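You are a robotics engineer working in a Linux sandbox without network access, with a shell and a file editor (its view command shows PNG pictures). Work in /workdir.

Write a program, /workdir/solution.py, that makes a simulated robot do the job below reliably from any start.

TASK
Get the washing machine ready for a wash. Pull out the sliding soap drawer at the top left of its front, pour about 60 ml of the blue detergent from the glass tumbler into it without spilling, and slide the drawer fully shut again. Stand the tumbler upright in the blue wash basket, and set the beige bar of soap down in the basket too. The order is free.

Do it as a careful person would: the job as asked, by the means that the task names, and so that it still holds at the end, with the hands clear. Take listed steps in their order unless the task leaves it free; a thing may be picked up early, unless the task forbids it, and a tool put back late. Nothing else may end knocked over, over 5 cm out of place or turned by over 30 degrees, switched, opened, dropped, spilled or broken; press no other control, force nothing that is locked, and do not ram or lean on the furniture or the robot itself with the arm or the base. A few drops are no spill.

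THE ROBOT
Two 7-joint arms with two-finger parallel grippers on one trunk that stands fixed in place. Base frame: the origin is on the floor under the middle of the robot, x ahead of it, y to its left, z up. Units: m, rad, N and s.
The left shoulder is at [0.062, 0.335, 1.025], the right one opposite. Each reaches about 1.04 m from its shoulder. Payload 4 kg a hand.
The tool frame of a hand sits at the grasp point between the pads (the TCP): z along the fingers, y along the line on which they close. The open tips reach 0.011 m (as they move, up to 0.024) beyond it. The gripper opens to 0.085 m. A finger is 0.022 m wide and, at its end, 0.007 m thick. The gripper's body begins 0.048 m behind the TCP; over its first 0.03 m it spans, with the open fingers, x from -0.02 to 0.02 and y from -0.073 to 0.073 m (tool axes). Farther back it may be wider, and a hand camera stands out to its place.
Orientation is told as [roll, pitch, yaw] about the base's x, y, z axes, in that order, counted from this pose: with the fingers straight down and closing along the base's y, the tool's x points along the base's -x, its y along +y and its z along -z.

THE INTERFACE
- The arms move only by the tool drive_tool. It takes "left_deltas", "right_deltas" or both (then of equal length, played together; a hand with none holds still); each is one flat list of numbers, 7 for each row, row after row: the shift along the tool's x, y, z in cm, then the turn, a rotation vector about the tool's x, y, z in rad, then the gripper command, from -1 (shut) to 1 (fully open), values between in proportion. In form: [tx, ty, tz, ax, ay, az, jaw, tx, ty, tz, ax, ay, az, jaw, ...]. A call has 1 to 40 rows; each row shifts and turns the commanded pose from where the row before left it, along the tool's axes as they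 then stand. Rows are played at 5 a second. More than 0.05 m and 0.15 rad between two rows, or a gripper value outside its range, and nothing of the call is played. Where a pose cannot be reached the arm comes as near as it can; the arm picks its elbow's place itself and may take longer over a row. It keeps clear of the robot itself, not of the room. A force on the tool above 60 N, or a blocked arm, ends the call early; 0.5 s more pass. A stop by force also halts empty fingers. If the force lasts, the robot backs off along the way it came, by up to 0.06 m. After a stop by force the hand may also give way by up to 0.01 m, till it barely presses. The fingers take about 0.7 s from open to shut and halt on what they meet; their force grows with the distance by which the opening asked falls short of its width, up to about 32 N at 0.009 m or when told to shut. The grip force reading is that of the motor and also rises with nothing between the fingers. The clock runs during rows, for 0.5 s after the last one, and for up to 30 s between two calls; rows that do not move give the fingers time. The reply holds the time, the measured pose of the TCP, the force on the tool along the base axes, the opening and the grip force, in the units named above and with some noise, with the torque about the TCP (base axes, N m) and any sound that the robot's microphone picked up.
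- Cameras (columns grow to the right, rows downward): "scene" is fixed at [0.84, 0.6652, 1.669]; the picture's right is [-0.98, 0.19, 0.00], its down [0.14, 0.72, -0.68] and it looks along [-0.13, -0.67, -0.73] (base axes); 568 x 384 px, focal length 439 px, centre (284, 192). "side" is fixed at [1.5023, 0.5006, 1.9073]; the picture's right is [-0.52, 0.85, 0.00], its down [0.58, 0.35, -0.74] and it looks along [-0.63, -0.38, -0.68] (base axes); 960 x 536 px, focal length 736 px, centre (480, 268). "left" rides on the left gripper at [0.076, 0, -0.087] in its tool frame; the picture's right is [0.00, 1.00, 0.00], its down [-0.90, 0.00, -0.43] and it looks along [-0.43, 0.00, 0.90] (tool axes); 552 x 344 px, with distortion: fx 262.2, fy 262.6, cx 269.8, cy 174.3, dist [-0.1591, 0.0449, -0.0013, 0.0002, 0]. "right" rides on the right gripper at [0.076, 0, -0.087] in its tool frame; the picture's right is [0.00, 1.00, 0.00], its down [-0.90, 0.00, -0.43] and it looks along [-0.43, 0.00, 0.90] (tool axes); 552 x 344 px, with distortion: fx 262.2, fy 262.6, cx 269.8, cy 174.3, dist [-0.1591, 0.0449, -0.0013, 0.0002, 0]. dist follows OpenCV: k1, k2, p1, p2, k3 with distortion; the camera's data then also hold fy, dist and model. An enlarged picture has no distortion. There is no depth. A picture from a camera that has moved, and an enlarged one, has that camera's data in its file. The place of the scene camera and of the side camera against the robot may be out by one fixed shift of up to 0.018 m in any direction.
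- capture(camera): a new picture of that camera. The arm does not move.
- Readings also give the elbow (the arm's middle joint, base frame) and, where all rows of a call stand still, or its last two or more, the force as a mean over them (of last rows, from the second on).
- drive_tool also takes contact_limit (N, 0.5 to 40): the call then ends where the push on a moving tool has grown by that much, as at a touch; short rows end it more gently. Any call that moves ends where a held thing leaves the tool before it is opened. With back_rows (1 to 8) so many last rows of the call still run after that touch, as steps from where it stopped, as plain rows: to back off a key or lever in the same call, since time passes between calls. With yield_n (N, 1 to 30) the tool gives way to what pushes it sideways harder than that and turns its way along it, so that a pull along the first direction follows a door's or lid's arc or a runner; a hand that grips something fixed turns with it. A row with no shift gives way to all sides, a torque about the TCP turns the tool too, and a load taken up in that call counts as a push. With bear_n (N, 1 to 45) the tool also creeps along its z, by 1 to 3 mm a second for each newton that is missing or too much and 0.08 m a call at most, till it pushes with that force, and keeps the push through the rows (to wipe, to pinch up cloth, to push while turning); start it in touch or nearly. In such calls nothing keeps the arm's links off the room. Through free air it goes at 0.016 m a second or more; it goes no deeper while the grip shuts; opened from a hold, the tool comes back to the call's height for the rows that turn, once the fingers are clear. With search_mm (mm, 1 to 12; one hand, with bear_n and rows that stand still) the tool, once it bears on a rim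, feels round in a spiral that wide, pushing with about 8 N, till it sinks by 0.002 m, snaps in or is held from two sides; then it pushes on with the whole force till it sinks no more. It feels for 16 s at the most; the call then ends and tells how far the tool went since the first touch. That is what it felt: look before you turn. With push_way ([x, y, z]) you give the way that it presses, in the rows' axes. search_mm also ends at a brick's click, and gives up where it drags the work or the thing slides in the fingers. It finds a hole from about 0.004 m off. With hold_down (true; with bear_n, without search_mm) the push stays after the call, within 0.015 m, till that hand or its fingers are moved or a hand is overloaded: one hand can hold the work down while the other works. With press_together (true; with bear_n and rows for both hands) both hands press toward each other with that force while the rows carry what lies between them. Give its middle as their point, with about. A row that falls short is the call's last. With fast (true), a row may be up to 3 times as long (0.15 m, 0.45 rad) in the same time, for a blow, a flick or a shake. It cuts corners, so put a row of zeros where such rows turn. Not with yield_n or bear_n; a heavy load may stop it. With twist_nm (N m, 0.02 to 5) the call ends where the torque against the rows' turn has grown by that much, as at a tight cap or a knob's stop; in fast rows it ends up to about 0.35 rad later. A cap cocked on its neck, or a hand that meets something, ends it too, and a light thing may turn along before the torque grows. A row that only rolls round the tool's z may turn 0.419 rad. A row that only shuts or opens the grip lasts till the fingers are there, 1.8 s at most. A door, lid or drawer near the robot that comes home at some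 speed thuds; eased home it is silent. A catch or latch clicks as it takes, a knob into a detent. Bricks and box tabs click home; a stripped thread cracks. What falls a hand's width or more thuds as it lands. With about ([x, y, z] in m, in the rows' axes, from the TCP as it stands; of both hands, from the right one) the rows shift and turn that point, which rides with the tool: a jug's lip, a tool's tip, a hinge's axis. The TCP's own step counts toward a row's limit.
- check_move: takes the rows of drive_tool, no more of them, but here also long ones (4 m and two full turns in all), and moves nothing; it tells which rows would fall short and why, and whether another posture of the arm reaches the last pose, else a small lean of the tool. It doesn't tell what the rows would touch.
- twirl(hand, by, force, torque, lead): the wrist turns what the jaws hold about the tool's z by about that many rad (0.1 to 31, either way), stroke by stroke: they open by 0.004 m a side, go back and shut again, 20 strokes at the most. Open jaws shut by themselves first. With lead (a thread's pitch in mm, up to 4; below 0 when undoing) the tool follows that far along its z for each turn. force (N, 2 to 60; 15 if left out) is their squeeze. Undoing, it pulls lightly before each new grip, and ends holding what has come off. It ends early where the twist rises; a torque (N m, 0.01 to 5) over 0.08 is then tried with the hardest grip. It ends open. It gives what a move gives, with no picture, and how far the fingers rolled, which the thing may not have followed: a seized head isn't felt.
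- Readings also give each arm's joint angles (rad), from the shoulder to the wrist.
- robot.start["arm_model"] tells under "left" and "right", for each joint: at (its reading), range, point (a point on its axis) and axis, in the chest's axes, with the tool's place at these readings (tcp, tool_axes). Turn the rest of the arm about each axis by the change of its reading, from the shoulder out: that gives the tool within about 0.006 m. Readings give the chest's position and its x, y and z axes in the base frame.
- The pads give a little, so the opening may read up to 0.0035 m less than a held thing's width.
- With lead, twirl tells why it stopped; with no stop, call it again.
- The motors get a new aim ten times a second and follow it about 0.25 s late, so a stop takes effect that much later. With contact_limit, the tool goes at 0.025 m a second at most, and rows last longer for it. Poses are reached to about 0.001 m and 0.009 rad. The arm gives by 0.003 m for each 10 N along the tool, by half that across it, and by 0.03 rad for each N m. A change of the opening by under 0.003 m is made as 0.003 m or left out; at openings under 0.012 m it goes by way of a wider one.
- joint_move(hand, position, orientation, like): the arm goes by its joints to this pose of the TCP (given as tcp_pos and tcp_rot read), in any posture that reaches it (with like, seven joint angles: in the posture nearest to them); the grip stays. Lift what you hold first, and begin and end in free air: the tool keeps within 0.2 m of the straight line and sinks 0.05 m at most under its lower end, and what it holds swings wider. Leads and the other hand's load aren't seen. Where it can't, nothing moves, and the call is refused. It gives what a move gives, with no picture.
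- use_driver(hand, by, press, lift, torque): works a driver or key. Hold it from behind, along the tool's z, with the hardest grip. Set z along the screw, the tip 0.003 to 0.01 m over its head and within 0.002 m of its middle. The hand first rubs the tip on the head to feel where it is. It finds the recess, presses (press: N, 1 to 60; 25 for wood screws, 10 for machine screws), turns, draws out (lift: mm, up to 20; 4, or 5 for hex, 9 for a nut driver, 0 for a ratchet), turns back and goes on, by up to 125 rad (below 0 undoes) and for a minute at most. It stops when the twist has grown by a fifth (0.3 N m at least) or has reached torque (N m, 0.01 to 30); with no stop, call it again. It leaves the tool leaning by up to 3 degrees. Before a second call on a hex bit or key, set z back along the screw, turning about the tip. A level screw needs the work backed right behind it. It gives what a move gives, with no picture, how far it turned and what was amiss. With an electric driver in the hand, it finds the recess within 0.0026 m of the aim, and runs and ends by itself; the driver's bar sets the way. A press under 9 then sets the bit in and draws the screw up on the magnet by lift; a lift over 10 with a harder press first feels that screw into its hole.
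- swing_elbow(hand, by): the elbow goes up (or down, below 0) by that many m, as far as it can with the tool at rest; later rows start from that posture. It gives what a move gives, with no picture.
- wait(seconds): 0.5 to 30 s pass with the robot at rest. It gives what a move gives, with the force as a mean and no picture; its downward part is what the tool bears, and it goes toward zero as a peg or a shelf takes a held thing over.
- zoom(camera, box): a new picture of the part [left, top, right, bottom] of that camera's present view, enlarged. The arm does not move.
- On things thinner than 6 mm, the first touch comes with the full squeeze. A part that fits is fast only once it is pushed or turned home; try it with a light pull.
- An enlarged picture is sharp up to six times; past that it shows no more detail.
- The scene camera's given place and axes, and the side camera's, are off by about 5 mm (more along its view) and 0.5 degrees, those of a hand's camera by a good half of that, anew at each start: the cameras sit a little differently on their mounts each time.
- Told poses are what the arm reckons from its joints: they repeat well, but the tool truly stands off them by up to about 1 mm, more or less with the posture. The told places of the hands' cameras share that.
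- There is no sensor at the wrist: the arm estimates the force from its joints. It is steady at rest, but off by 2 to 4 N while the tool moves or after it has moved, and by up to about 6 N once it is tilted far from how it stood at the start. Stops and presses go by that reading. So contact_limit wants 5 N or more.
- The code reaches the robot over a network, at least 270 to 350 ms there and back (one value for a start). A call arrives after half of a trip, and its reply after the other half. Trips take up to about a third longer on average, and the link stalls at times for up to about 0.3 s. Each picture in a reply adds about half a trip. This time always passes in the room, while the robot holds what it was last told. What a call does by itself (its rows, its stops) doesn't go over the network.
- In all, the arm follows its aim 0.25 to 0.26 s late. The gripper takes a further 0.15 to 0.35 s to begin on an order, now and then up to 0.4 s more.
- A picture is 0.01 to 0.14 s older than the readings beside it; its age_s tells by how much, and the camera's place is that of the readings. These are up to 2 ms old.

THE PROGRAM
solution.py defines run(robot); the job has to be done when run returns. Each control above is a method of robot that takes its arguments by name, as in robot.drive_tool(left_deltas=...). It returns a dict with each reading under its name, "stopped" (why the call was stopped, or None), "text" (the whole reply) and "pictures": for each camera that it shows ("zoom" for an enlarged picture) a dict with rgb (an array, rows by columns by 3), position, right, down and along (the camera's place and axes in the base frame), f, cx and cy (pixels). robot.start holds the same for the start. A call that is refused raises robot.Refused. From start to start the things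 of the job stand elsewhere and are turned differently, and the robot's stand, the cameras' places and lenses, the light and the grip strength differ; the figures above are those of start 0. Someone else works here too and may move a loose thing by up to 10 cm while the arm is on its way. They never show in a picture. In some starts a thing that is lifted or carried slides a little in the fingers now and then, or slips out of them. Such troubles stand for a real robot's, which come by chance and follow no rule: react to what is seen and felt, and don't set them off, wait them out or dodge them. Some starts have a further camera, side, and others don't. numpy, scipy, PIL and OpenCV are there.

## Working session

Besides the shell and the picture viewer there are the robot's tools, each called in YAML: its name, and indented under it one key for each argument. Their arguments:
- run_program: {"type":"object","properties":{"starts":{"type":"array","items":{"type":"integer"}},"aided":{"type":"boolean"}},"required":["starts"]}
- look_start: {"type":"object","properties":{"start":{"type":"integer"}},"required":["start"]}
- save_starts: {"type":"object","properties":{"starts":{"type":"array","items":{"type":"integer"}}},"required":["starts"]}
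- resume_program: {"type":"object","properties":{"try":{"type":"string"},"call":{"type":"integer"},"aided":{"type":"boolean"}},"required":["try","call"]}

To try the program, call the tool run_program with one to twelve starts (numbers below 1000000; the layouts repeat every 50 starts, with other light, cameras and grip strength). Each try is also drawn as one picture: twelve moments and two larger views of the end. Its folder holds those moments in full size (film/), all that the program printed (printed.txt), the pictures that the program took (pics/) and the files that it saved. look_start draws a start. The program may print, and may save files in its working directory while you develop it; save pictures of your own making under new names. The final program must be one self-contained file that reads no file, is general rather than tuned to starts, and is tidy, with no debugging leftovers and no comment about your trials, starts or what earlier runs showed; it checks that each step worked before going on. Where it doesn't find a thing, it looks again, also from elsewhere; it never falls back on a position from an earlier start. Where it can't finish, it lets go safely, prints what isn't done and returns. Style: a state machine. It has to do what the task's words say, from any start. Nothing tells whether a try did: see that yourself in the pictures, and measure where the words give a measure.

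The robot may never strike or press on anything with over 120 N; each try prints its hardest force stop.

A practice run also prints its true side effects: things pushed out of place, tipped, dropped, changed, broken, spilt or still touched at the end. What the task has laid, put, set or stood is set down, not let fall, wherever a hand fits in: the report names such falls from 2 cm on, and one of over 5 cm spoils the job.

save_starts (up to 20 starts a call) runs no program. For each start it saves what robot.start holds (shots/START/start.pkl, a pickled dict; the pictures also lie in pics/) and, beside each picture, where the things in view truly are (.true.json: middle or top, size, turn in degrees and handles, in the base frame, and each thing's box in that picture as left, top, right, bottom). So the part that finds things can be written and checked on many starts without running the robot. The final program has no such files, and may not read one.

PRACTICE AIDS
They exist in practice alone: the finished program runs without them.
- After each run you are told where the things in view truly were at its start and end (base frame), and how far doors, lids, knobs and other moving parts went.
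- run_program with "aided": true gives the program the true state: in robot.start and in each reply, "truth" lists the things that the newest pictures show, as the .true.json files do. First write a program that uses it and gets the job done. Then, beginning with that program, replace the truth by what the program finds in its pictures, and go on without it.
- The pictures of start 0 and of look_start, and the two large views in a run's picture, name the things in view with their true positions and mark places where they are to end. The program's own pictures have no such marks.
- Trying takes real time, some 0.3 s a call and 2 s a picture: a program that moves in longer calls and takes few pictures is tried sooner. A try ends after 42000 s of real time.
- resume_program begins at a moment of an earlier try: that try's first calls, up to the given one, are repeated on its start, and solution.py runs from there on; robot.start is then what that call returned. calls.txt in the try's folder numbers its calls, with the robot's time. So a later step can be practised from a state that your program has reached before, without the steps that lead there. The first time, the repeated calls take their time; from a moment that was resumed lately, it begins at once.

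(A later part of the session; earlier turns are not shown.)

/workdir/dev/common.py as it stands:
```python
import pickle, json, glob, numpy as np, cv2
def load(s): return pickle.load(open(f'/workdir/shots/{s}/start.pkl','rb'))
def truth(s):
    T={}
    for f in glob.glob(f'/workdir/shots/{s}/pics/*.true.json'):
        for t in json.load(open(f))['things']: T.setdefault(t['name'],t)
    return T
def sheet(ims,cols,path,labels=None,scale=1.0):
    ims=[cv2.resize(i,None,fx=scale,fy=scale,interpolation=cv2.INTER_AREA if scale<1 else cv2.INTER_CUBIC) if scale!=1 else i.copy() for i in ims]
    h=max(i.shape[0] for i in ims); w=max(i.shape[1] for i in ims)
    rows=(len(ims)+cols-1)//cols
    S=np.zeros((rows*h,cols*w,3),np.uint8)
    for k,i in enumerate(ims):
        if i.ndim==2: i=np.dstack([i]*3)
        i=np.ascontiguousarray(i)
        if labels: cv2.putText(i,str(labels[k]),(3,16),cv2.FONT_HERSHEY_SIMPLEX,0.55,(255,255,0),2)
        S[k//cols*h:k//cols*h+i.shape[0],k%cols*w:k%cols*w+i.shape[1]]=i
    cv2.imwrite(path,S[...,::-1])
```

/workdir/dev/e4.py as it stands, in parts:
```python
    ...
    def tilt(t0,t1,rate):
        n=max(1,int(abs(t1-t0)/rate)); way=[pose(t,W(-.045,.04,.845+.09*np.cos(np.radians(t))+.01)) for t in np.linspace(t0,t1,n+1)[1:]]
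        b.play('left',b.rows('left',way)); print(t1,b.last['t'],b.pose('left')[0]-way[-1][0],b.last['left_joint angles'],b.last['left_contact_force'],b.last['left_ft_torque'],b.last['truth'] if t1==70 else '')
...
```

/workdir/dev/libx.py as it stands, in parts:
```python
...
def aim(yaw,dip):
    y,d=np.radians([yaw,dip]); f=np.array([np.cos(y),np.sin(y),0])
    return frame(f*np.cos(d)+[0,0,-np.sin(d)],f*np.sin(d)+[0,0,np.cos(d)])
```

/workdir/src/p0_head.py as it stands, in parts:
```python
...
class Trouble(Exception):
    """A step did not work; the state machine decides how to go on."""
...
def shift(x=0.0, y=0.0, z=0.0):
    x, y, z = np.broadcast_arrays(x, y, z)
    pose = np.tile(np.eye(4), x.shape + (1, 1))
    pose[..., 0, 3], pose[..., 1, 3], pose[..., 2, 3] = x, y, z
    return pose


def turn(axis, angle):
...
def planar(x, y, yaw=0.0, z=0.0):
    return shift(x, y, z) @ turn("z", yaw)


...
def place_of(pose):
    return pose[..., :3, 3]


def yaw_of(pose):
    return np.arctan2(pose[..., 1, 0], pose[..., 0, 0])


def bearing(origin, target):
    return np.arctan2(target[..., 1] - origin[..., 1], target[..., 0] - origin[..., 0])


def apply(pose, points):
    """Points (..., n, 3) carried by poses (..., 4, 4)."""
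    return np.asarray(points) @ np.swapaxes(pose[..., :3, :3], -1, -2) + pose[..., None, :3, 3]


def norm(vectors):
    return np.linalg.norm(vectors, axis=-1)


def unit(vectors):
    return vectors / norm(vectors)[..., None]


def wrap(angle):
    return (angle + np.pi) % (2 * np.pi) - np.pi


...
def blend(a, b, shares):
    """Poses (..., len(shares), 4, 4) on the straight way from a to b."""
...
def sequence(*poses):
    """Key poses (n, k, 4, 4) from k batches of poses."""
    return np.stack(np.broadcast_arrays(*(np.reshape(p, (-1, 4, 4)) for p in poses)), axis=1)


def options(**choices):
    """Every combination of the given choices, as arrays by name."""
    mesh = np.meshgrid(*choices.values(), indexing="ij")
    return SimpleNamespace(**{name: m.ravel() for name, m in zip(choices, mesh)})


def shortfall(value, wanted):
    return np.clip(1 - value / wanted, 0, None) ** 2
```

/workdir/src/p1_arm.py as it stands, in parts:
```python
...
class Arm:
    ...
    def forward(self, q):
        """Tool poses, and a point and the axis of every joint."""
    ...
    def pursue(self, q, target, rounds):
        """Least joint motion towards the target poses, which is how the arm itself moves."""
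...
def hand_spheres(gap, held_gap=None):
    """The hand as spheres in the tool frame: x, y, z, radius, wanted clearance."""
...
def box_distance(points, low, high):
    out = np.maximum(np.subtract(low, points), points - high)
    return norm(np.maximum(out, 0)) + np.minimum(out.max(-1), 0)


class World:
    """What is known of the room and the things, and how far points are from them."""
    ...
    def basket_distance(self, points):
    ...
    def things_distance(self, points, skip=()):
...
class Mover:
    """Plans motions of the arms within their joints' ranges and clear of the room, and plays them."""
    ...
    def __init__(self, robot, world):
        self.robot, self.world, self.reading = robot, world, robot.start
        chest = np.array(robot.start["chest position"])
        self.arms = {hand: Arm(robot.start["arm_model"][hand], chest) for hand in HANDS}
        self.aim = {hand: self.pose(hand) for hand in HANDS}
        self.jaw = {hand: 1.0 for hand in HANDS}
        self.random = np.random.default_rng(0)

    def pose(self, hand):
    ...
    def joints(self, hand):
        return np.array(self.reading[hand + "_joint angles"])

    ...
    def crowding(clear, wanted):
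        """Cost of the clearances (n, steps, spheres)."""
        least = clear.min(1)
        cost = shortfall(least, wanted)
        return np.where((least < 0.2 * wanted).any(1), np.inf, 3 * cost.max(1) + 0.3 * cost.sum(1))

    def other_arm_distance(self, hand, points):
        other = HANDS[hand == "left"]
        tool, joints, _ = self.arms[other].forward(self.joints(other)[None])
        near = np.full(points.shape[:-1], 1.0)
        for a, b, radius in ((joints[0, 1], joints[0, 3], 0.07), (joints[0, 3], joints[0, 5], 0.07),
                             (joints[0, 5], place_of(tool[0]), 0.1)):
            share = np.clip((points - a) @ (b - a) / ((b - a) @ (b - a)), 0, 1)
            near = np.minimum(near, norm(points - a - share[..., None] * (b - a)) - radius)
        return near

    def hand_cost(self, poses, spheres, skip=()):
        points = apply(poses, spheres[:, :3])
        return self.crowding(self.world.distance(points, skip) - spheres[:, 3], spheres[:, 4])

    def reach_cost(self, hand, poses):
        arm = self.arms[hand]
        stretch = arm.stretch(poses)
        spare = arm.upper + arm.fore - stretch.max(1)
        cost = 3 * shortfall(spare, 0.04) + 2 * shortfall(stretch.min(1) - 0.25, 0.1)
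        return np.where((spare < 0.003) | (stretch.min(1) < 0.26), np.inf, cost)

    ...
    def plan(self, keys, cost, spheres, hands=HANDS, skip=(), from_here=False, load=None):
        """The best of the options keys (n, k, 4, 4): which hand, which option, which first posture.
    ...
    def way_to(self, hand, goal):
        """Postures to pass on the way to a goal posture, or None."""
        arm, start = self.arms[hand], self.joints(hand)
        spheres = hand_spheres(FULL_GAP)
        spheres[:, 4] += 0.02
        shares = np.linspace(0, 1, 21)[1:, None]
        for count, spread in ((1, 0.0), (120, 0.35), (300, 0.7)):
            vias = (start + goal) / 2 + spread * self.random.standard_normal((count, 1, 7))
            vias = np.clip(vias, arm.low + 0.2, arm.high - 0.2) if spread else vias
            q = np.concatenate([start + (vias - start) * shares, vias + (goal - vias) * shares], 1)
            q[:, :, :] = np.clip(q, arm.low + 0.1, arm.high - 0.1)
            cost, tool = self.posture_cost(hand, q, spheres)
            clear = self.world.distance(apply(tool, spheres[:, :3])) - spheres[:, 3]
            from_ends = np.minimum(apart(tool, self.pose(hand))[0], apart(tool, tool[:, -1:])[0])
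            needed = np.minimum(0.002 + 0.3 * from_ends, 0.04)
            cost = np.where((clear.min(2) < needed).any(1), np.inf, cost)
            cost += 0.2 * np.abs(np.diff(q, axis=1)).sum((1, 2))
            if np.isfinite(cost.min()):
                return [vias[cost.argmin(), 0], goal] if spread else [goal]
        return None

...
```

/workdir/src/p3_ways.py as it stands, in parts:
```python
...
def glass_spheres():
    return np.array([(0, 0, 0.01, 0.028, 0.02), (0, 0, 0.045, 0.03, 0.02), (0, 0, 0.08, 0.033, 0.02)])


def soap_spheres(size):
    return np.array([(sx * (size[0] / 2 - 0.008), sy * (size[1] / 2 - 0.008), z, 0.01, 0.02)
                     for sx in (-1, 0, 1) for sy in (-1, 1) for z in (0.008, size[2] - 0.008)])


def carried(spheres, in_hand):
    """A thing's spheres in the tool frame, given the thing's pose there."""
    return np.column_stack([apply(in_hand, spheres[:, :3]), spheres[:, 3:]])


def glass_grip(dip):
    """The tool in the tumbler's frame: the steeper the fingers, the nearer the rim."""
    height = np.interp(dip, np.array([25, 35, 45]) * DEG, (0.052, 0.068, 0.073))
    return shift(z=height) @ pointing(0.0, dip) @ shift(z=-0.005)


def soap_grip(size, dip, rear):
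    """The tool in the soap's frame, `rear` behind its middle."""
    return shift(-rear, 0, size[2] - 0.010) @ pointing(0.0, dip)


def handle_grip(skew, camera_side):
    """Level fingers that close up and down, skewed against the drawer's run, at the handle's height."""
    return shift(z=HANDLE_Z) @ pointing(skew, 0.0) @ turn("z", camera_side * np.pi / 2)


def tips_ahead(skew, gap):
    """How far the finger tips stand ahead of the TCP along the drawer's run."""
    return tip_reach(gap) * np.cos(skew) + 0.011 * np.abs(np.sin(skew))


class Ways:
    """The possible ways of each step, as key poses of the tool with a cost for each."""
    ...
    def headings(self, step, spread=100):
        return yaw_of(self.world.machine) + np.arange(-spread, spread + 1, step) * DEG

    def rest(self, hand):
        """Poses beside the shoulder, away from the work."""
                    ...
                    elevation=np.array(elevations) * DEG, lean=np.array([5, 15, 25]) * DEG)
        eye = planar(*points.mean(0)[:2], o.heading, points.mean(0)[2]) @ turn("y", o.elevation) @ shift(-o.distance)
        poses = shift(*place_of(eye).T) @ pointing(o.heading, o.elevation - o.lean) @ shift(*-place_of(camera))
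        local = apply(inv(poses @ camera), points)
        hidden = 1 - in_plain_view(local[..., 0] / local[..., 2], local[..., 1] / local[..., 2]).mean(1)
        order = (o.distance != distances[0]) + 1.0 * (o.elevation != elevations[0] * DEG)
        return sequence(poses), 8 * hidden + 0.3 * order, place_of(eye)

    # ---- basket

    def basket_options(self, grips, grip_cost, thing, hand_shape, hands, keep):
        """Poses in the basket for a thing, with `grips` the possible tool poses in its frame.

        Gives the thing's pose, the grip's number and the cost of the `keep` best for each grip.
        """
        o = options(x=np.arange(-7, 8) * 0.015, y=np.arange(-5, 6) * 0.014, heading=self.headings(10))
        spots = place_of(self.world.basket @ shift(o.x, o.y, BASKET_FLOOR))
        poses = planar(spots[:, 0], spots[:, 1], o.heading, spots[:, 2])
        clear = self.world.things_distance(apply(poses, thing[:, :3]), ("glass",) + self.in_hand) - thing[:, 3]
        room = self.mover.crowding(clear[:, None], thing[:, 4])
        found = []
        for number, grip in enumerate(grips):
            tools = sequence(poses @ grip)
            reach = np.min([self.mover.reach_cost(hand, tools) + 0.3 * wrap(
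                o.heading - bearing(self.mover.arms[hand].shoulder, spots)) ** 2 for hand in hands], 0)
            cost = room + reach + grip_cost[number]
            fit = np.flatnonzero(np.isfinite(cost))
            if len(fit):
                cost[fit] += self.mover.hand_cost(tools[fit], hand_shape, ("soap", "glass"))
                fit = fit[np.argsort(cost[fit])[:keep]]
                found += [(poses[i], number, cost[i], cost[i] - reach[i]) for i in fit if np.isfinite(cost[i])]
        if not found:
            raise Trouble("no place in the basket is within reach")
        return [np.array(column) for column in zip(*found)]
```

```bash
cd /workdir/src; python3 - <<'E'
s=open('p3_ways.py').read()
s=s[:s.index("    # ---- basket")]
s+='''    # ---- basket

    def basket_options(self, grips, grip_cost, thing, hand_shape, hands, skip):
        """Where a thing can stand in the basket, held by any of `grips` (tool poses in its frame).

        Gives arrays: the thing's pose, the grip's number, the cost, and the cost without the reach.
        """
        o = options(x=np.arange(-7, 8) * 0.015, y=np.arange(-5, 6) * 0.014, heading=self.headings(10))
        spots = place_of(self.world.basket @ shift(o.x, o.y, BASKET_FLOOR))
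        poses = planar(spots[:, 0], spots[:, 1], o.heading, spots[:, 2])
        clear = self.world.things_distance(apply(poses, thing[:, :3]), skip) - thing[:, 3]
        room = self.mover.crowding(clear[:, None], thing[:, 4])
        aslant = {hand: 0.3 * wrap(o.heading - bearing(self.mover.arms[hand].shoulder, spots)) ** 2
                  for hand in hands}
        found = []
        for number, grip in enumerate(grips):
            if found and min(f[2] for f in found) < grip_cost[number] - 0.5:
                continue
            tools = sequence(poses @ grip)
            reach = np.min([self.mover.reach_cost(hand, tools) + aslant[hand] for hand in hands], 0)
            cost = room + reach + grip_cost[number]
            fit = np.flatnonzero(np.isfinite(cost))
            if len(fit):
                cost[fit] += self.mover.hand_cost(tools[fit], hand_shape, skip)
                found += [(poses[i], number, cost[i], cost[i] - reach[i]) for i in fit if np.isfinite(cost[i])]
        if not found:
            raise Trouble("no place in the basket is within reach")
        return [np.array(column) for column in zip(*found)]

    @staticmethod
    def best_of_each(groups, cost, count):
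        order = np.argsort(cost)
        return np.concatenate([order[groups[order] == g][:count] for g in np.unique(groups)])

    @staticmethod
    def over_basket(thing, tool, back):
        """The tool pose from which a thing goes down to its place, drawn `back` from it."""
        rise = BASKET_HEIGHT - BASKET_FLOOR + 0.025
        return shift(-back * thing[..., 0, 0], -back * thing[..., 1, 0], rise) @ tool

    def glass_options(self, hands=HANDS, grips=None):
        dips = np.array([55, 45, 38, 32, 27, 65]) * DEG
        grips = glass_grip(dips) if grips is None else grips
        shape = hand_spheres(FULL_GAP, 0.06)
        return grips, self.basket_options(grips, np.zeros(len(grips)), glass_spheres(), shape, hands, ("glass",))

    def glass_room(self, soap_poses):
        """For each pose of the soap in the basket, the cost of the best place that it leaves the tumbler."""
        soap, self.world.soap = self.world.soap, None
        try:
            poses, _, cost, _ = self.glass_options()[1]
        finally:
            self.world.soap = soap
        order = np.argsort(cost)
        spots, first = np.unique(place_of(poses[order]).round(4), axis=0, return_index=True)
        half = np.array(self.world.soap_size) / 2
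        clear = box_distance(apply(inv(soap_poses), spots), -half, half) - GLASS_RADII[1]
        return np.where(clear < 0.008, 9, cost[order][first] + 3 * shortfall(clear, 0.035)).min(1)

    def soap_options(self, grips, grip_cost, hands):
        """Ways to lay the soap down: flat or, where the reach asks for it, front edge first."""
        size = self.world.soap_size
        o = options(nose=np.array([0, 8, 15]) * DEG, grip=np.arange(len(grips)))
        tipped = shift(size[0] / 2) @ turn("y", o.nose) @ shift(-size[0] / 2) @ grips[o.grip]
        shape = hand_spheres(size[1] + 0.02, size[1])
        poses, which, cost, own = self.basket_options(
            tipped, grip_cost[o.grip] + 9 * o.nose, soap_spheres(size), shape, hands, ("soap",))
        left = self.glass_room(poses)
        best = self.best_of_each(which, cost + left, max(12, 300 // len(np.unique(which))))
        return poses[best], poses[best] @ tipped[which[best]], o.grip[which[best]], (own + left)[best]

    def soap_move(self):
        """Keys: stand off, near, grip, lifted, over the basket, down."""
        size = self.world.soap_size
        g = options(dip=np.array([45, 55, 38, 65, 75, 32]) * DEG, rear=(0.0, size[0] / 2 - 0.022))
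        grips = soap_grip(size, g.dip, g.rear)
        poses, down, grip, cost = self.soap_options(grips, 15 * g.rear, HANDS)
        o = options(spot=np.arange(len(poses)), end=(0.0, np.pi), back=(0.0, 0.04))
        take = self.world.soap @ turn("z", o.end) @ grips[grip[o.spot]]
        over = self.over_basket(poses[o.spot], down[o.spot], o.back)
        swing = np.abs(wrap(yaw_of(self.world.soap) + o.end - yaw_of(poses[o.spot])))
        keys = sequence(shift(z=0.04) @ take @ shift(z=-0.11), take @ shift(z=-0.07), take,
                        shift(z=BASKET_HEIGHT + 0.025) @ take, over, down[o.spot])
        return keys, cost[o.spot] + 0.1 * swing ** 2 + 3 * o.back

    def soap_drop_off(self, hand, grip):
        """Keys: over the basket, down."""
        poses, down, _, cost = self.soap_options(grip[None], np.zeros(1), (hand,))
        o = options(spot=np.arange(len(poses)), back=(0.0, 0.04))
        return sequence(self.over_basket(poses[o.spot], down[o.spot], o.back), down[o.spot]), cost[o.spot] + 3 * o.back

    def glass_move(self):
        """Keys: stand off, near, grip, lifted, over the basket, down."""
        grips, (poses, which, cost, own) = self.glass_options()
        best = self.best_of_each(which, cost, 8)
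        o = options(spot=best, heading=self.headings(15, 105), back=(0.0, 0.04))
        take = self.world.glass @ turn("z", o.heading) @ grips[which[o.spot]]
        down = poses[o.spot] @ grips[which[o.spot]]
        keys = sequence(shift(z=0.03) @ take @ shift(z=-0.12), take @ shift(z=-0.08), take,
                        shift(z=BASKET_HEIGHT + 0.025) @ take, self.over_basket(poses[o.spot], down, o.back), down)
        return keys, own[o.spot] + 0.3 * wrap(o.heading - yaw_of(poses[o.spot])) ** 2 + 3 * o.back

    def glass_drop_off(self, hand, grip):
        """Keys: over the basket, down."""
        poses, which, cost, own = self.glass_options((hand,), grip[None])[1]
        o = options(spot=self.best_of_each(which, cost, 200), back=(0.0, 0.04))
        down = poses[o.spot] @ grip
        return sequence(self.over_basket(poses[o.spot], down, o.back), down), own[o.spot] + 3 * o.back

    # ---- drawer

    def drawer_pull(self):
        """Keys: high, before the handle, grip, pulled, off, high."""
        o = options(skew=np.arange(-60, 61, 12) * DEG, side=(1, -1), out=(0.17, 0.15, 0.13))
        grip = handle_grip(o.skew, o.side)
        x = TOP_X[0] - 0.004 - tips_ahead(o.skew, HANDLE_HEIGHT)
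        keys = [shift(x - 0.09, 0, 0.2), shift(x - 0.05), shift(x), shift(x - o.out),
                shift(x - o.out - 0.04), shift(x - o.out - 0.04, 0, 0.2)]
        cost = 0.5 * o.skew ** 2 + 40 * (0.17 - o.out)
        return sequence(*(self.world.machine @ key @ grip for key in keys)), cost, o

    def drawer_push(self):
        """Keys: high, before the open handle, shut, off, high."""
        o = options(skew=np.arange(-60, 61, 12) * DEG, side=(1, -1))
        grip = handle_grip(o.skew, o.side)
        x, out = -tips_ahead(o.skew, 0.0), self.world.drawer_out
        keys = [shift(x - out - 0.02, 0, 0.2), shift(x - out - 0.02), shift(x), shift(x - 0.04),
                shift(x - 0.07, 0, 0.2)]
        return sequence(*(self.world.machine @ key @ grip for key in keys)), 0.5 * o.skew ** 2, o

    # ---- pouring

    def pouring(self, heading, azimuth, tilt):
        """The tumbler tilted over the main compartment, its lip `azimuth` round from its heading."""
        x = (DRAWER_BOX_X - self.world.drawer_out + TOP_X[0]) / 2
        target = place_of(self.world.machine @ shift(x, MAIN_COMPARTMENT_Y))
        z = DRAWER_TOP + 0.02 + GLASS_HEIGHT * np.cos(tilt) + 0.03 * np.clip(1 - tilt / (30 * DEG), 0, 1)
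        return (planar(*target[:2], heading + azimuth, z) @ shift(-0.006) @ turn("y", tilt)
                @ shift(-GLASS_RADII[1], 0, -GLASS_HEIGHT) @ turn("z", -azimuth))

    def pour_keys(self, o, grip, tilt):
        along_drawer = wrap(o.heading + o.azimuth - yaw_of(self.world.machine))
        cost = np.where(np.abs(along_drawer) > 76 * DEG, np.inf, 0.4 * along_drawer ** 2 + o.azimuth ** 2)
        return [self.pouring(o.heading, o.azimuth, t) @ grip for t in np.linspace(0, tilt + 5 * DEG, 5)], cost

    def pour_move(self, tilt):
        """Keys: stand off, near, grip, lifted, then from upright over the drawer to beyond the tilt."""
        o = options(take=self.headings(15, 105), dip=np.array([20, 14, 26]) * DEG,
                    heading=self.headings(15, 105), azimuth=np.array([0, 20, -20, 40, -40, 60, -60]) * DEG)
        grip = glass_grip(o.dip)
        take = self.world.glass @ turn("z", o.take) @ grip
        tilted, cost = self.pour_keys(o, grip, tilt)
        keys = sequence(shift(z=0.05) @ take @ shift(z=-0.12), take @ shift(z=-0.08), take,
                        shift(z=0.025) @ take, *tilted)
        aslant = np.min([wrap(o.take - bearing(arm.shoulder, place_of(self.world.glass))) ** 2
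                         for arm in self.mover.arms.values()], 0)
        return keys, cost + 0.4 * wrap(o.take - o.heading) ** 2 + 0.3 * aslant + 1.5 * np.abs(o.dip - 20 * DEG)

    def pour_from_here(self, hand, grip, tilt):
        """Keys: from upright over the drawer to beyond the tilt."""
        o = options(heading=self.headings(7.5, 105), azimuth=np.arange(-60, 61, 10) * DEG)
        tilted, cost = self.pour_keys(o, grip, tilt)
        swing = wrap(o.heading - yaw_of(self.mover.aim[hand] @ inv(grip)))
        return sequence(*tilted), cost + 0.4 * swing ** 2, o

    def set_aside(self, hand, grip, for_basket):
        """Keys that set a held thing on the machine's top: onto the top, over the spot, down, hand off.

        for_basket: the spot should suit the hand that can best reach into the basket.
        """
        now = self.mover.aim[hand] @ inv(grip)
        here = place_of(inv(self.world.machine) @ now)
        o = options(x=np.arange(0.09, 0.26, 0.025), y=np.arange(-0.41, 0.05, 0.03), heading=self.headings(15, 105))
        spots = place_of(self.world.machine @ shift(o.x, o.y))
        down = planar(spots[:, 0], spots[:, 1], o.heading, TOP)
        edge = place_of(self.world.machine @ shift(max(here[0], 0.08), np.clip(here[1], -0.42, 0.04)))
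        onto = planar(*edge[:2], yaw_of(now), max(here[2], TOP + 0.025))
        cost = 1.5 * norm(spots - edge) + 0.3 * wrap(o.heading - yaw_of(now)) ** 2 + 2 * shortfall(o.x, 0.14)
        cost += 3 * shortfall(self.world.basket_distance(place_of(down) + (0, 0, 0.09))[1], 0.09)
        if for_basket:
            taker = min(HANDS, key=lambda h: norm(self.mover.arms[h].shoulder - place_of(self.world.basket)))
            away = norm((spots - self.mover.arms[taker].shoulder)[:, :2])
            cost += 4 * shortfall(0.9 - away, 0.17) + 4 * shortfall(away - 0.35, 0.2)
        keys = sequence(onto @ grip, shift(z=0.025) @ down @ grip, down @ grip,
                        shift(z=0.04) @ down @ grip @ shift(z=-0.09))
        return keys, cost

'''
open('p3_ways.py','w').write(s)

s=open('p1_arm.py').read()
s=s.replace("""        self.random = np.random.default_rng(0)
""","""        self.rest = {}      # the posture in which each arm waits while the other works
        self.random = np.random.default_rng(0)
""")
s=s.replace("forward(self.joints(other)[None])","forward(self.rest.get(other, self.joints(other))[None])")
s=s.replace("            q[:, :, :] = np.clip(","            q = np.clip(")
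open('p1_arm.py','w').write(s)
E
cat > p2_vision.py <<'E'

def in_plain_view(x, y):
    """Whether directions (image coordinates over the focal length) lie in the picture, beside the fingers."""
    return (np.abs(x) < 0.95) & (y > -0.6) & (y < np.where(np.abs(x) < 0.28, 0.55, 0.15))
E
cat > ../dev/plantest.py <<'E'
import sys,time
from common import *
exec(''.join(open(f'/workdir/src/{n}.py').read() for n in ('p0_head','p1_arm','p2_vision','p3_ways')))
np.set_printoptions(precision=2,suppress=True,linewidth=200)
def true_world(T,w=None):
    w=w or World()
    d=T['washing machine soap drawer']; a=unit(np.array(d['axis'])); h=np.array(d['handles'][0])-a*d['now']
    w.machine=planar(h[0],h[1],np.arctan2(-a[1],-a[0]))@shift(-.002)
    f=lambda n:planar(*T[n]['centre'][:2],T[n]['yaw']*DEG,TOP)
    w.basket=f('wash basket'); w.soap=f('laundry soap'); w.glass=planar(*T['detergent tumbler']['centre'][:2],0,TOP)
    return w
class Fake:
    def __init__(s,st): s.start=st
def setq(m,h,q):
    m.reading=dict(m.reading); P=m.arms[h].forward(q[None])[0][0]
    m.reading[h+'_joint angles']=list(q); m.reading[h+'_tcp_pos']=list(P[:3,3]); m.reading[h+'_tcp_rot']=Rotation.from_matrix(P[:3,:3]@m.DOWN).as_euler('xyz'); m.aim[h]=P
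def follow(m,h,keys):
    q=m.joints(h)[None]
    for k in keys:
        for P in blend(m.aim[h],k,np.linspace(0,1,25)[1:]): q=m.arms[h].pursue(q,P[None],2)
        setq(m,h,q[0])
if __name__=='__main__':
  import warnings; warnings.simplefilter('ignore')
  for s in map(int,sys.argv[1:]):
    S=load(s); w=true_world(truth(s)); m=Mover(Fake(S),w); W=Ways(m,w); out=[]
    def T(name,fn):
        t=time.time()
        try: p=fn(); out.append(f"{name} {p.hand[0]} {p.cost:.1f}{'v' if p.way and len(p.way)>1 else ''} ({time.time()-t:.0f}s)"); return p
        except Trouble as e: out.append(f'{name} FAIL {e}')
    for h in HANDS:
        p=T('rest',lambda:m.plan(*W.rest(h),hand_spheres(.085),(h,)))
        if p: setq(m,h,p.way[-1]); m.rest[h]=p.way[-1]
    def back():
        for h in HANDS: setq(m,h,m.rest[h])
    def desc(k): 
        z=k[:3,2]; return f"[hd {(np.arctan2(z[1],z[0])-yaw_of(w.machine))/DEG:.0f} dip {-np.arcsin(z[2])/DEG:.0f}]"
    p=T('soap',lambda:m.plan(*W.soap_move(),hand_spheres(.075,.055),skip=('soap',)))
    if p:
        out.append(desc(p.keys[2])+desc(p.keys[-1])); G=inv(w.soap)@p.keys[2]; P=p.keys[-1]@inv(G); w.soap=planar(P[0,3],P[1,3],yaw_of(P),.856)
    body=lambda g:hand_spheres(g)[hand_spheres(g)[:,2]<-.03]
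    k,c,o=W.drawer_pull(); p=T('pull',lambda:m.plan(k,c,body(.055),skip=('drawer',)))
    if p: out.append(f"[{o.skew[p.index]/DEG:.0f} {o.out[p.index]}]"); w.drawer_out=o.out[p.index]
    p=T('pour',lambda:m.plan(*W.pour_move(70*DEG),hand_spheres(.085,.06),skip=('glass',)))
    if p:
        h=p.hand; setq(m,h,p.way[-1]); follow(m,h,p.keys[:4]); grip=turn('z',0)@inv(planar(w.glass[0,3],w.glass[1,3],np.arctan2(p.keys[2][1,2],p.keys[2][0,2]),TOP))@p.keys[2]; w.glass=None
        k,c,o=W.pour_from_here(h,grip,70*DEG); p2=T('here',lambda:m.plan(k,c,hand_spheres(.06),(h,),from_here=True,load=carried(glass_spheres(),inv(grip))))
        if p2: out.append(desc(p.keys[2])+f"[{(o.heading[p2.index]-yaw_of(w.machine))/DEG:.0f} az {o.azimuth[p2.index]/DEG:.0f}]"); follow(m,h,p2.keys[:1])
        p=T('aside',lambda:m.plan(*W.set_aside(h,grip,True),hand_spheres(.085,.06),(h,),from_here=True,load=carried(glass_spheres(),inv(grip))))
        if p: w.glass=shift(*place_of(p.keys[2]@inv(grip))); out.append(str(place_of(inv(w.machine)@w.glass)[:2]))
        back()
    k,c,o=W.drawer_push(); p=T('push',lambda:m.plan(k,c,body(0),skip=('drawer',))); w.drawer_out=0
    if w.glass is not None:
        p=T('glass',lambda:m.plan(*W.glass_move(),hand_spheres(.085,.06),skip=('glass',)))
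        if p: out.append(desc(p.keys[2])+desc(p.keys[-1]))
    print(s,' '.join(out),flush=True)
E
cd ../dev; export OMP_NUM_THREADS=1 OPENBLAS_NUM_THREADS=1; (python3 plantest.py 0 1 2 5 > p1.txt 2>&1 &  python3 plantest.py 7 31 37 48 > p2.txt 2>&1; wait); cat p1.txt p2.txt
```

```text
0 rest l 0.2 (0s) rest r 0.2v (0s) soap r 4.0v (1s) [hd -26 dip 45][hd 40 dip 45] pull l 0.2 (0s) [-12 0.17] pour l 0.3 (0s) here l 0.1 (0s) [hd 30 dip 20][22 az -20] aside l 0.4 (0s) [ 0.14 -0.2 ] push l 0.2 (0s) glass r 2.2v (0s) [hd 60 dip 32][hd 70 dip 32]
1 rest l 0.2 (0s) rest r 0.2 (0s) soap FAIL no place in the basket is within reach pull FAIL no clear way for the arm pour r 0.3v (1s) here r 0.1 (0s) [hd 30 dip 20][30 az -20] aside r 0.1 (0s) [0.14 0.04] push l 0.8v (0s) glass l 2.0 (0s) [hd -45 dip 32][hd -10 dip 32]
2 rest l 0.2 (0s) rest r 0.2v (0s) soap r 0.2v (1s) [hd 1 dip 65][hd 40 dip 65] pull l 0.2 (0s) [-12 0.17] pour l 0.3 (0s) here l 0.1 (0s) [hd 30 dip 20][30 az -10] aside l 0.4 (0s) [ 0.14 -0.2 ] push l 0.2 (0s) glass r 0.2v (1s) [hd 45 dip 45][hd 50 dip 45]
5 rest l 0.3 (0s) rest r 0.2 (0s) soap r 3.5v (1s) [hd 48 dip 32][hd 20 dip 32] pull FAIL no clear way for the arm pour r 0.4v (1s) here r 0.2 (0s) [hd 45 dip 20][30 az -20] aside r 0.1 (0s) [0.14 0.04] push l 1.0v (0s) glass l 0.2 (0s) [hd -45 dip 45][hd -40 dip 45]
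7 rest l 0.2 (0s) rest r 1.4v (0s) soap r 1.3v (3s) [hd 180 dip 32][hd 90 dip 32] pull l 0.4 (0s) [36 0.17] pour r 0.3v (0s) here r 0.0 (0s) [hd 15 dip 20][15 az 0] aside r 0.1 (0s) [0.14 0.04] push l 0.4 (0s) glass r 0.3v (1s) [hd 45 dip 38][hd 40 dip 38]
31 rest l 2.5 (0s) rest r 0.1 (0s) soap l 0.2 (1s) [hd -58 dip 65][hd 0 dip 65] pull l 2.0 (0s) [0 0.15] pour l 0.5 (0s) here l 0.0 (0s) [hd -15 dip 20][-15 az 0] aside l 0.1 (0s) [0.14 0.04] push l 1.0 (0s) glass l 0.1 (0s) [hd 15 dip 55][hd 20 dip 55]
37 rest l 0.2 (0s) rest r 0.1v (0s) soap r 1.0v (1s) [hd 154 dip 55][hd 60 dip 55] pull l 0.2 (0s) [0 0.17] pour l 0.4 (0s) here l 0.2 (0s) [hd 15 dip 20][0 az -20] aside l 0.5 (0s) [ 0.14 -0.26] push l 0.2 (0s) glass r 0.2v (1s) [hd 30 dip 45][hd 30 dip 45]
48 rest l 0.2 (0s) rest r 0.2v (0s) soap r 13.9v (0s) [hd 75 dip 38][hd 60 dip 38] pull l 0.2 (0s) [-12 0.17] pour l 0.3 (0s) here l 0.1 (0s) [hd 30 dip 20][30 az -10] aside l 0.4 (0s) [ 0.14 -0.2 ] push l 0.2 (0s) glass r 5.7v (0s) [hd 90 dip 32][hd 70 dip 32]
```

```bash
cd /workdir; ls; ls src dev runs; wc -l src/*; cat src/p0_head.py
```

```text
dev
pics
runs
shots
solution.py
src
start0
dev:
a.png
b.png
common.py
e1.py
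e2.py
e3.py
e4.py
e5.py
kin0.py
lib0.py
libx.py
meas.py
p1.txt
p2.txt
plantest.py
survey.py

runs:
004_start0
005_start0
006_start0
007_start0
008_start0
009_start0

src:
p0_head.py
p1_arm.py
p2_vision.py
p3_ways.py
  149 src/p0_head.py
  412 src/p1_arm.py
    4 src/p2_vision.py
  281 src/p3_ways.py
  846 total
"""Get the washing machine ready for a wash.

A state machine (class Job) finds the machine and the things on its top, sets the soap
down in the basket, pulls the soap drawer out, pours the dose into the main compartment,
gauges what is left in the tumbler, shuts the drawer and stands the tumbler in the basket.

Poses are 4 x 4 matrices in the base frame, often in batches.  The machine's frame lies
on the floor under the middle of the shut handle's face: x into the machine, y to the left.
Loose things have their frame in the middle of their underside.
"""
import itertools
from types import SimpleNamespace

import cv2
import numpy as np
from scipy.optimize import brentq, least_squares, minimize
from scipy.spatial.transform import Rotation

HANDS = ("left", "right")
DEG = np.pi / 180

# The machine, in its own frame.
TOP = 0.85
TOP_X, TOP_Y = (0.024, 0.575), (-0.488, 0.110)
HANDLE_Z, HANDLE_HEIGHT = 0.7535, 0.024
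DRAWER_TOP, DRAWER_BOX_X = 0.825, 0.049
MAIN_COMPARTMENT_Y = 0.042

# The loose things.
SOAP = (0.085, 0.055, 0.040)
BASKET_RIM, BASKET_BASE = (0.171, 0.131), (0.152, 0.113)    # half sizes
BASKET_HEIGHT, BASKET_FLOOR, BASKET_CORNER = 0.11, 0.006, 0.05
GLASS_HEIGHT, GLASS_FLOOR, GLASS_WALL = 0.09, 0.006, 0.002
GLASS_RADII = (0.026, 0.0325)                               # outside, at foot and rim

DOSE_ML, DOSE_SLACK_ML = 60.0, 6.0
LIP_HEAD = 0.0033       # detergent stops running while it still stands this far over the lip

# The hand.
FULL_GAP = 0.085
WRIST_TO_TCP = 0.3095
ROW_S = 0.2


class Trouble(Exception):
    """A step did not work; the state machine decides how to go on."""


class Slipped(Trouble):
    """The held thing has left the fingers."""


# --------------------------------------------------------------------------- geometry

def shift(x=0.0, y=0.0, z=0.0):
    x, y, z = np.broadcast_arrays(x, y, z)
    pose = np.tile(np.eye(4), x.shape + (1, 1))
    pose[..., 0, 3], pose[..., 1, 3], pose[..., 2, 3] = x, y, z
    return pose


def turn(axis, angle):
    angle = np.asarray(angle, float)
    i, j = {"x": (1, 2), "y": (2, 0), "z": (0, 1)}[axis]
    pose = np.tile(np.eye(4), angle.shape + (1, 1))
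    pose[..., i, i] = pose[..., j, j] = np.cos(angle)
    pose[..., j, i], pose[..., i, j] = np.sin(angle), -np.sin(angle)
    return pose


def planar(x, y, yaw=0.0, z=0.0):
    return shift(x, y, z) @ turn("z", yaw)


def pointing(heading, dip):
    """Tool turn with the fingers along a heading, dipped below level, the camera on top."""
    level = np.array([[0, 0, 1, 0], [0, -1, 0, 0], [1, 0, 0, 0], [0, 0, 0, 1.0]])
    return turn("z", heading) @ turn("y", dip) @ level


def inv(pose):
    return np.linalg.inv(pose)


def place_of(pose):
    return pose[..., :3, 3]


def yaw_of(pose):
    return np.arctan2(pose[..., 1, 0], pose[..., 0, 0])


def bearing(origin, target):
    return np.arctan2(target[..., 1] - origin[..., 1], target[..., 0] - origin[..., 0])


def apply(pose, points):
    """Points (..., n, 3) carried by poses (..., 4, 4)."""
    return np.asarray(points) @ np.swapaxes(pose[..., :3, :3], -1, -2) + pose[..., None, :3, 3]


def norm(vectors):
    return np.linalg.norm(vectors, axis=-1)


def unit(vectors):
    return vectors / norm(vectors)[..., None]


def wrap(angle):
    return (angle + np.pi) % (2 * np.pi) - np.pi


def rotvec(matrix):
    flat = Rotation.from_matrix(matrix.reshape(-1, 3, 3)).as_rotvec()
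    return flat.reshape(matrix.shape[:-1])


def apart(a, b):
    """Distance and angle between poses."""
    cos = ((a[..., :3, :3] * b[..., :3, :3]).sum((-1, -2)) - 1) / 2
    return norm(place_of(a) - place_of(b)), np.arccos(np.clip(cos, -1, 1))


def blend(a, b, shares):
    """Poses (..., len(shares), 4, 4) on the straight way from a to b."""
    shares = np.asarray(shares)[:, None]
    spin = rotvec(np.swapaxes(a[..., :3, :3], -1, -2) @ b[..., :3, :3])[..., None, :] * shares
    way = shift(z=np.zeros(spin.shape[:-1]))
    part = Rotation.from_rotvec(spin.reshape(-1, 3)).as_matrix().reshape(spin.shape + (3,))
    way[..., :3, :3] = a[..., None, :3, :3] @ part
    way[..., :3, 3] = place_of(a)[..., None, :] + (place_of(b) - place_of(a))[..., None, :] * shares
    return way


def sequence(*poses):
    """Key poses (n, k, 4, 4) from k batches of poses."""
    return np.stack(np.broadcast_arrays(*(np.reshape(p, (-1, 4, 4)) for p in poses)), axis=1)


def options(**choices):
    """Every combination of the given choices, as arrays by name."""
    mesh = np.meshgrid(*choices.values(), indexing="ij")
    return SimpleNamespace(**{name: m.ravel() for name, m in zip(choices, mesh)})


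def shortfall(value, wanted):
    return np.clip(1 - value / wanted, 0, None) ** 2
```

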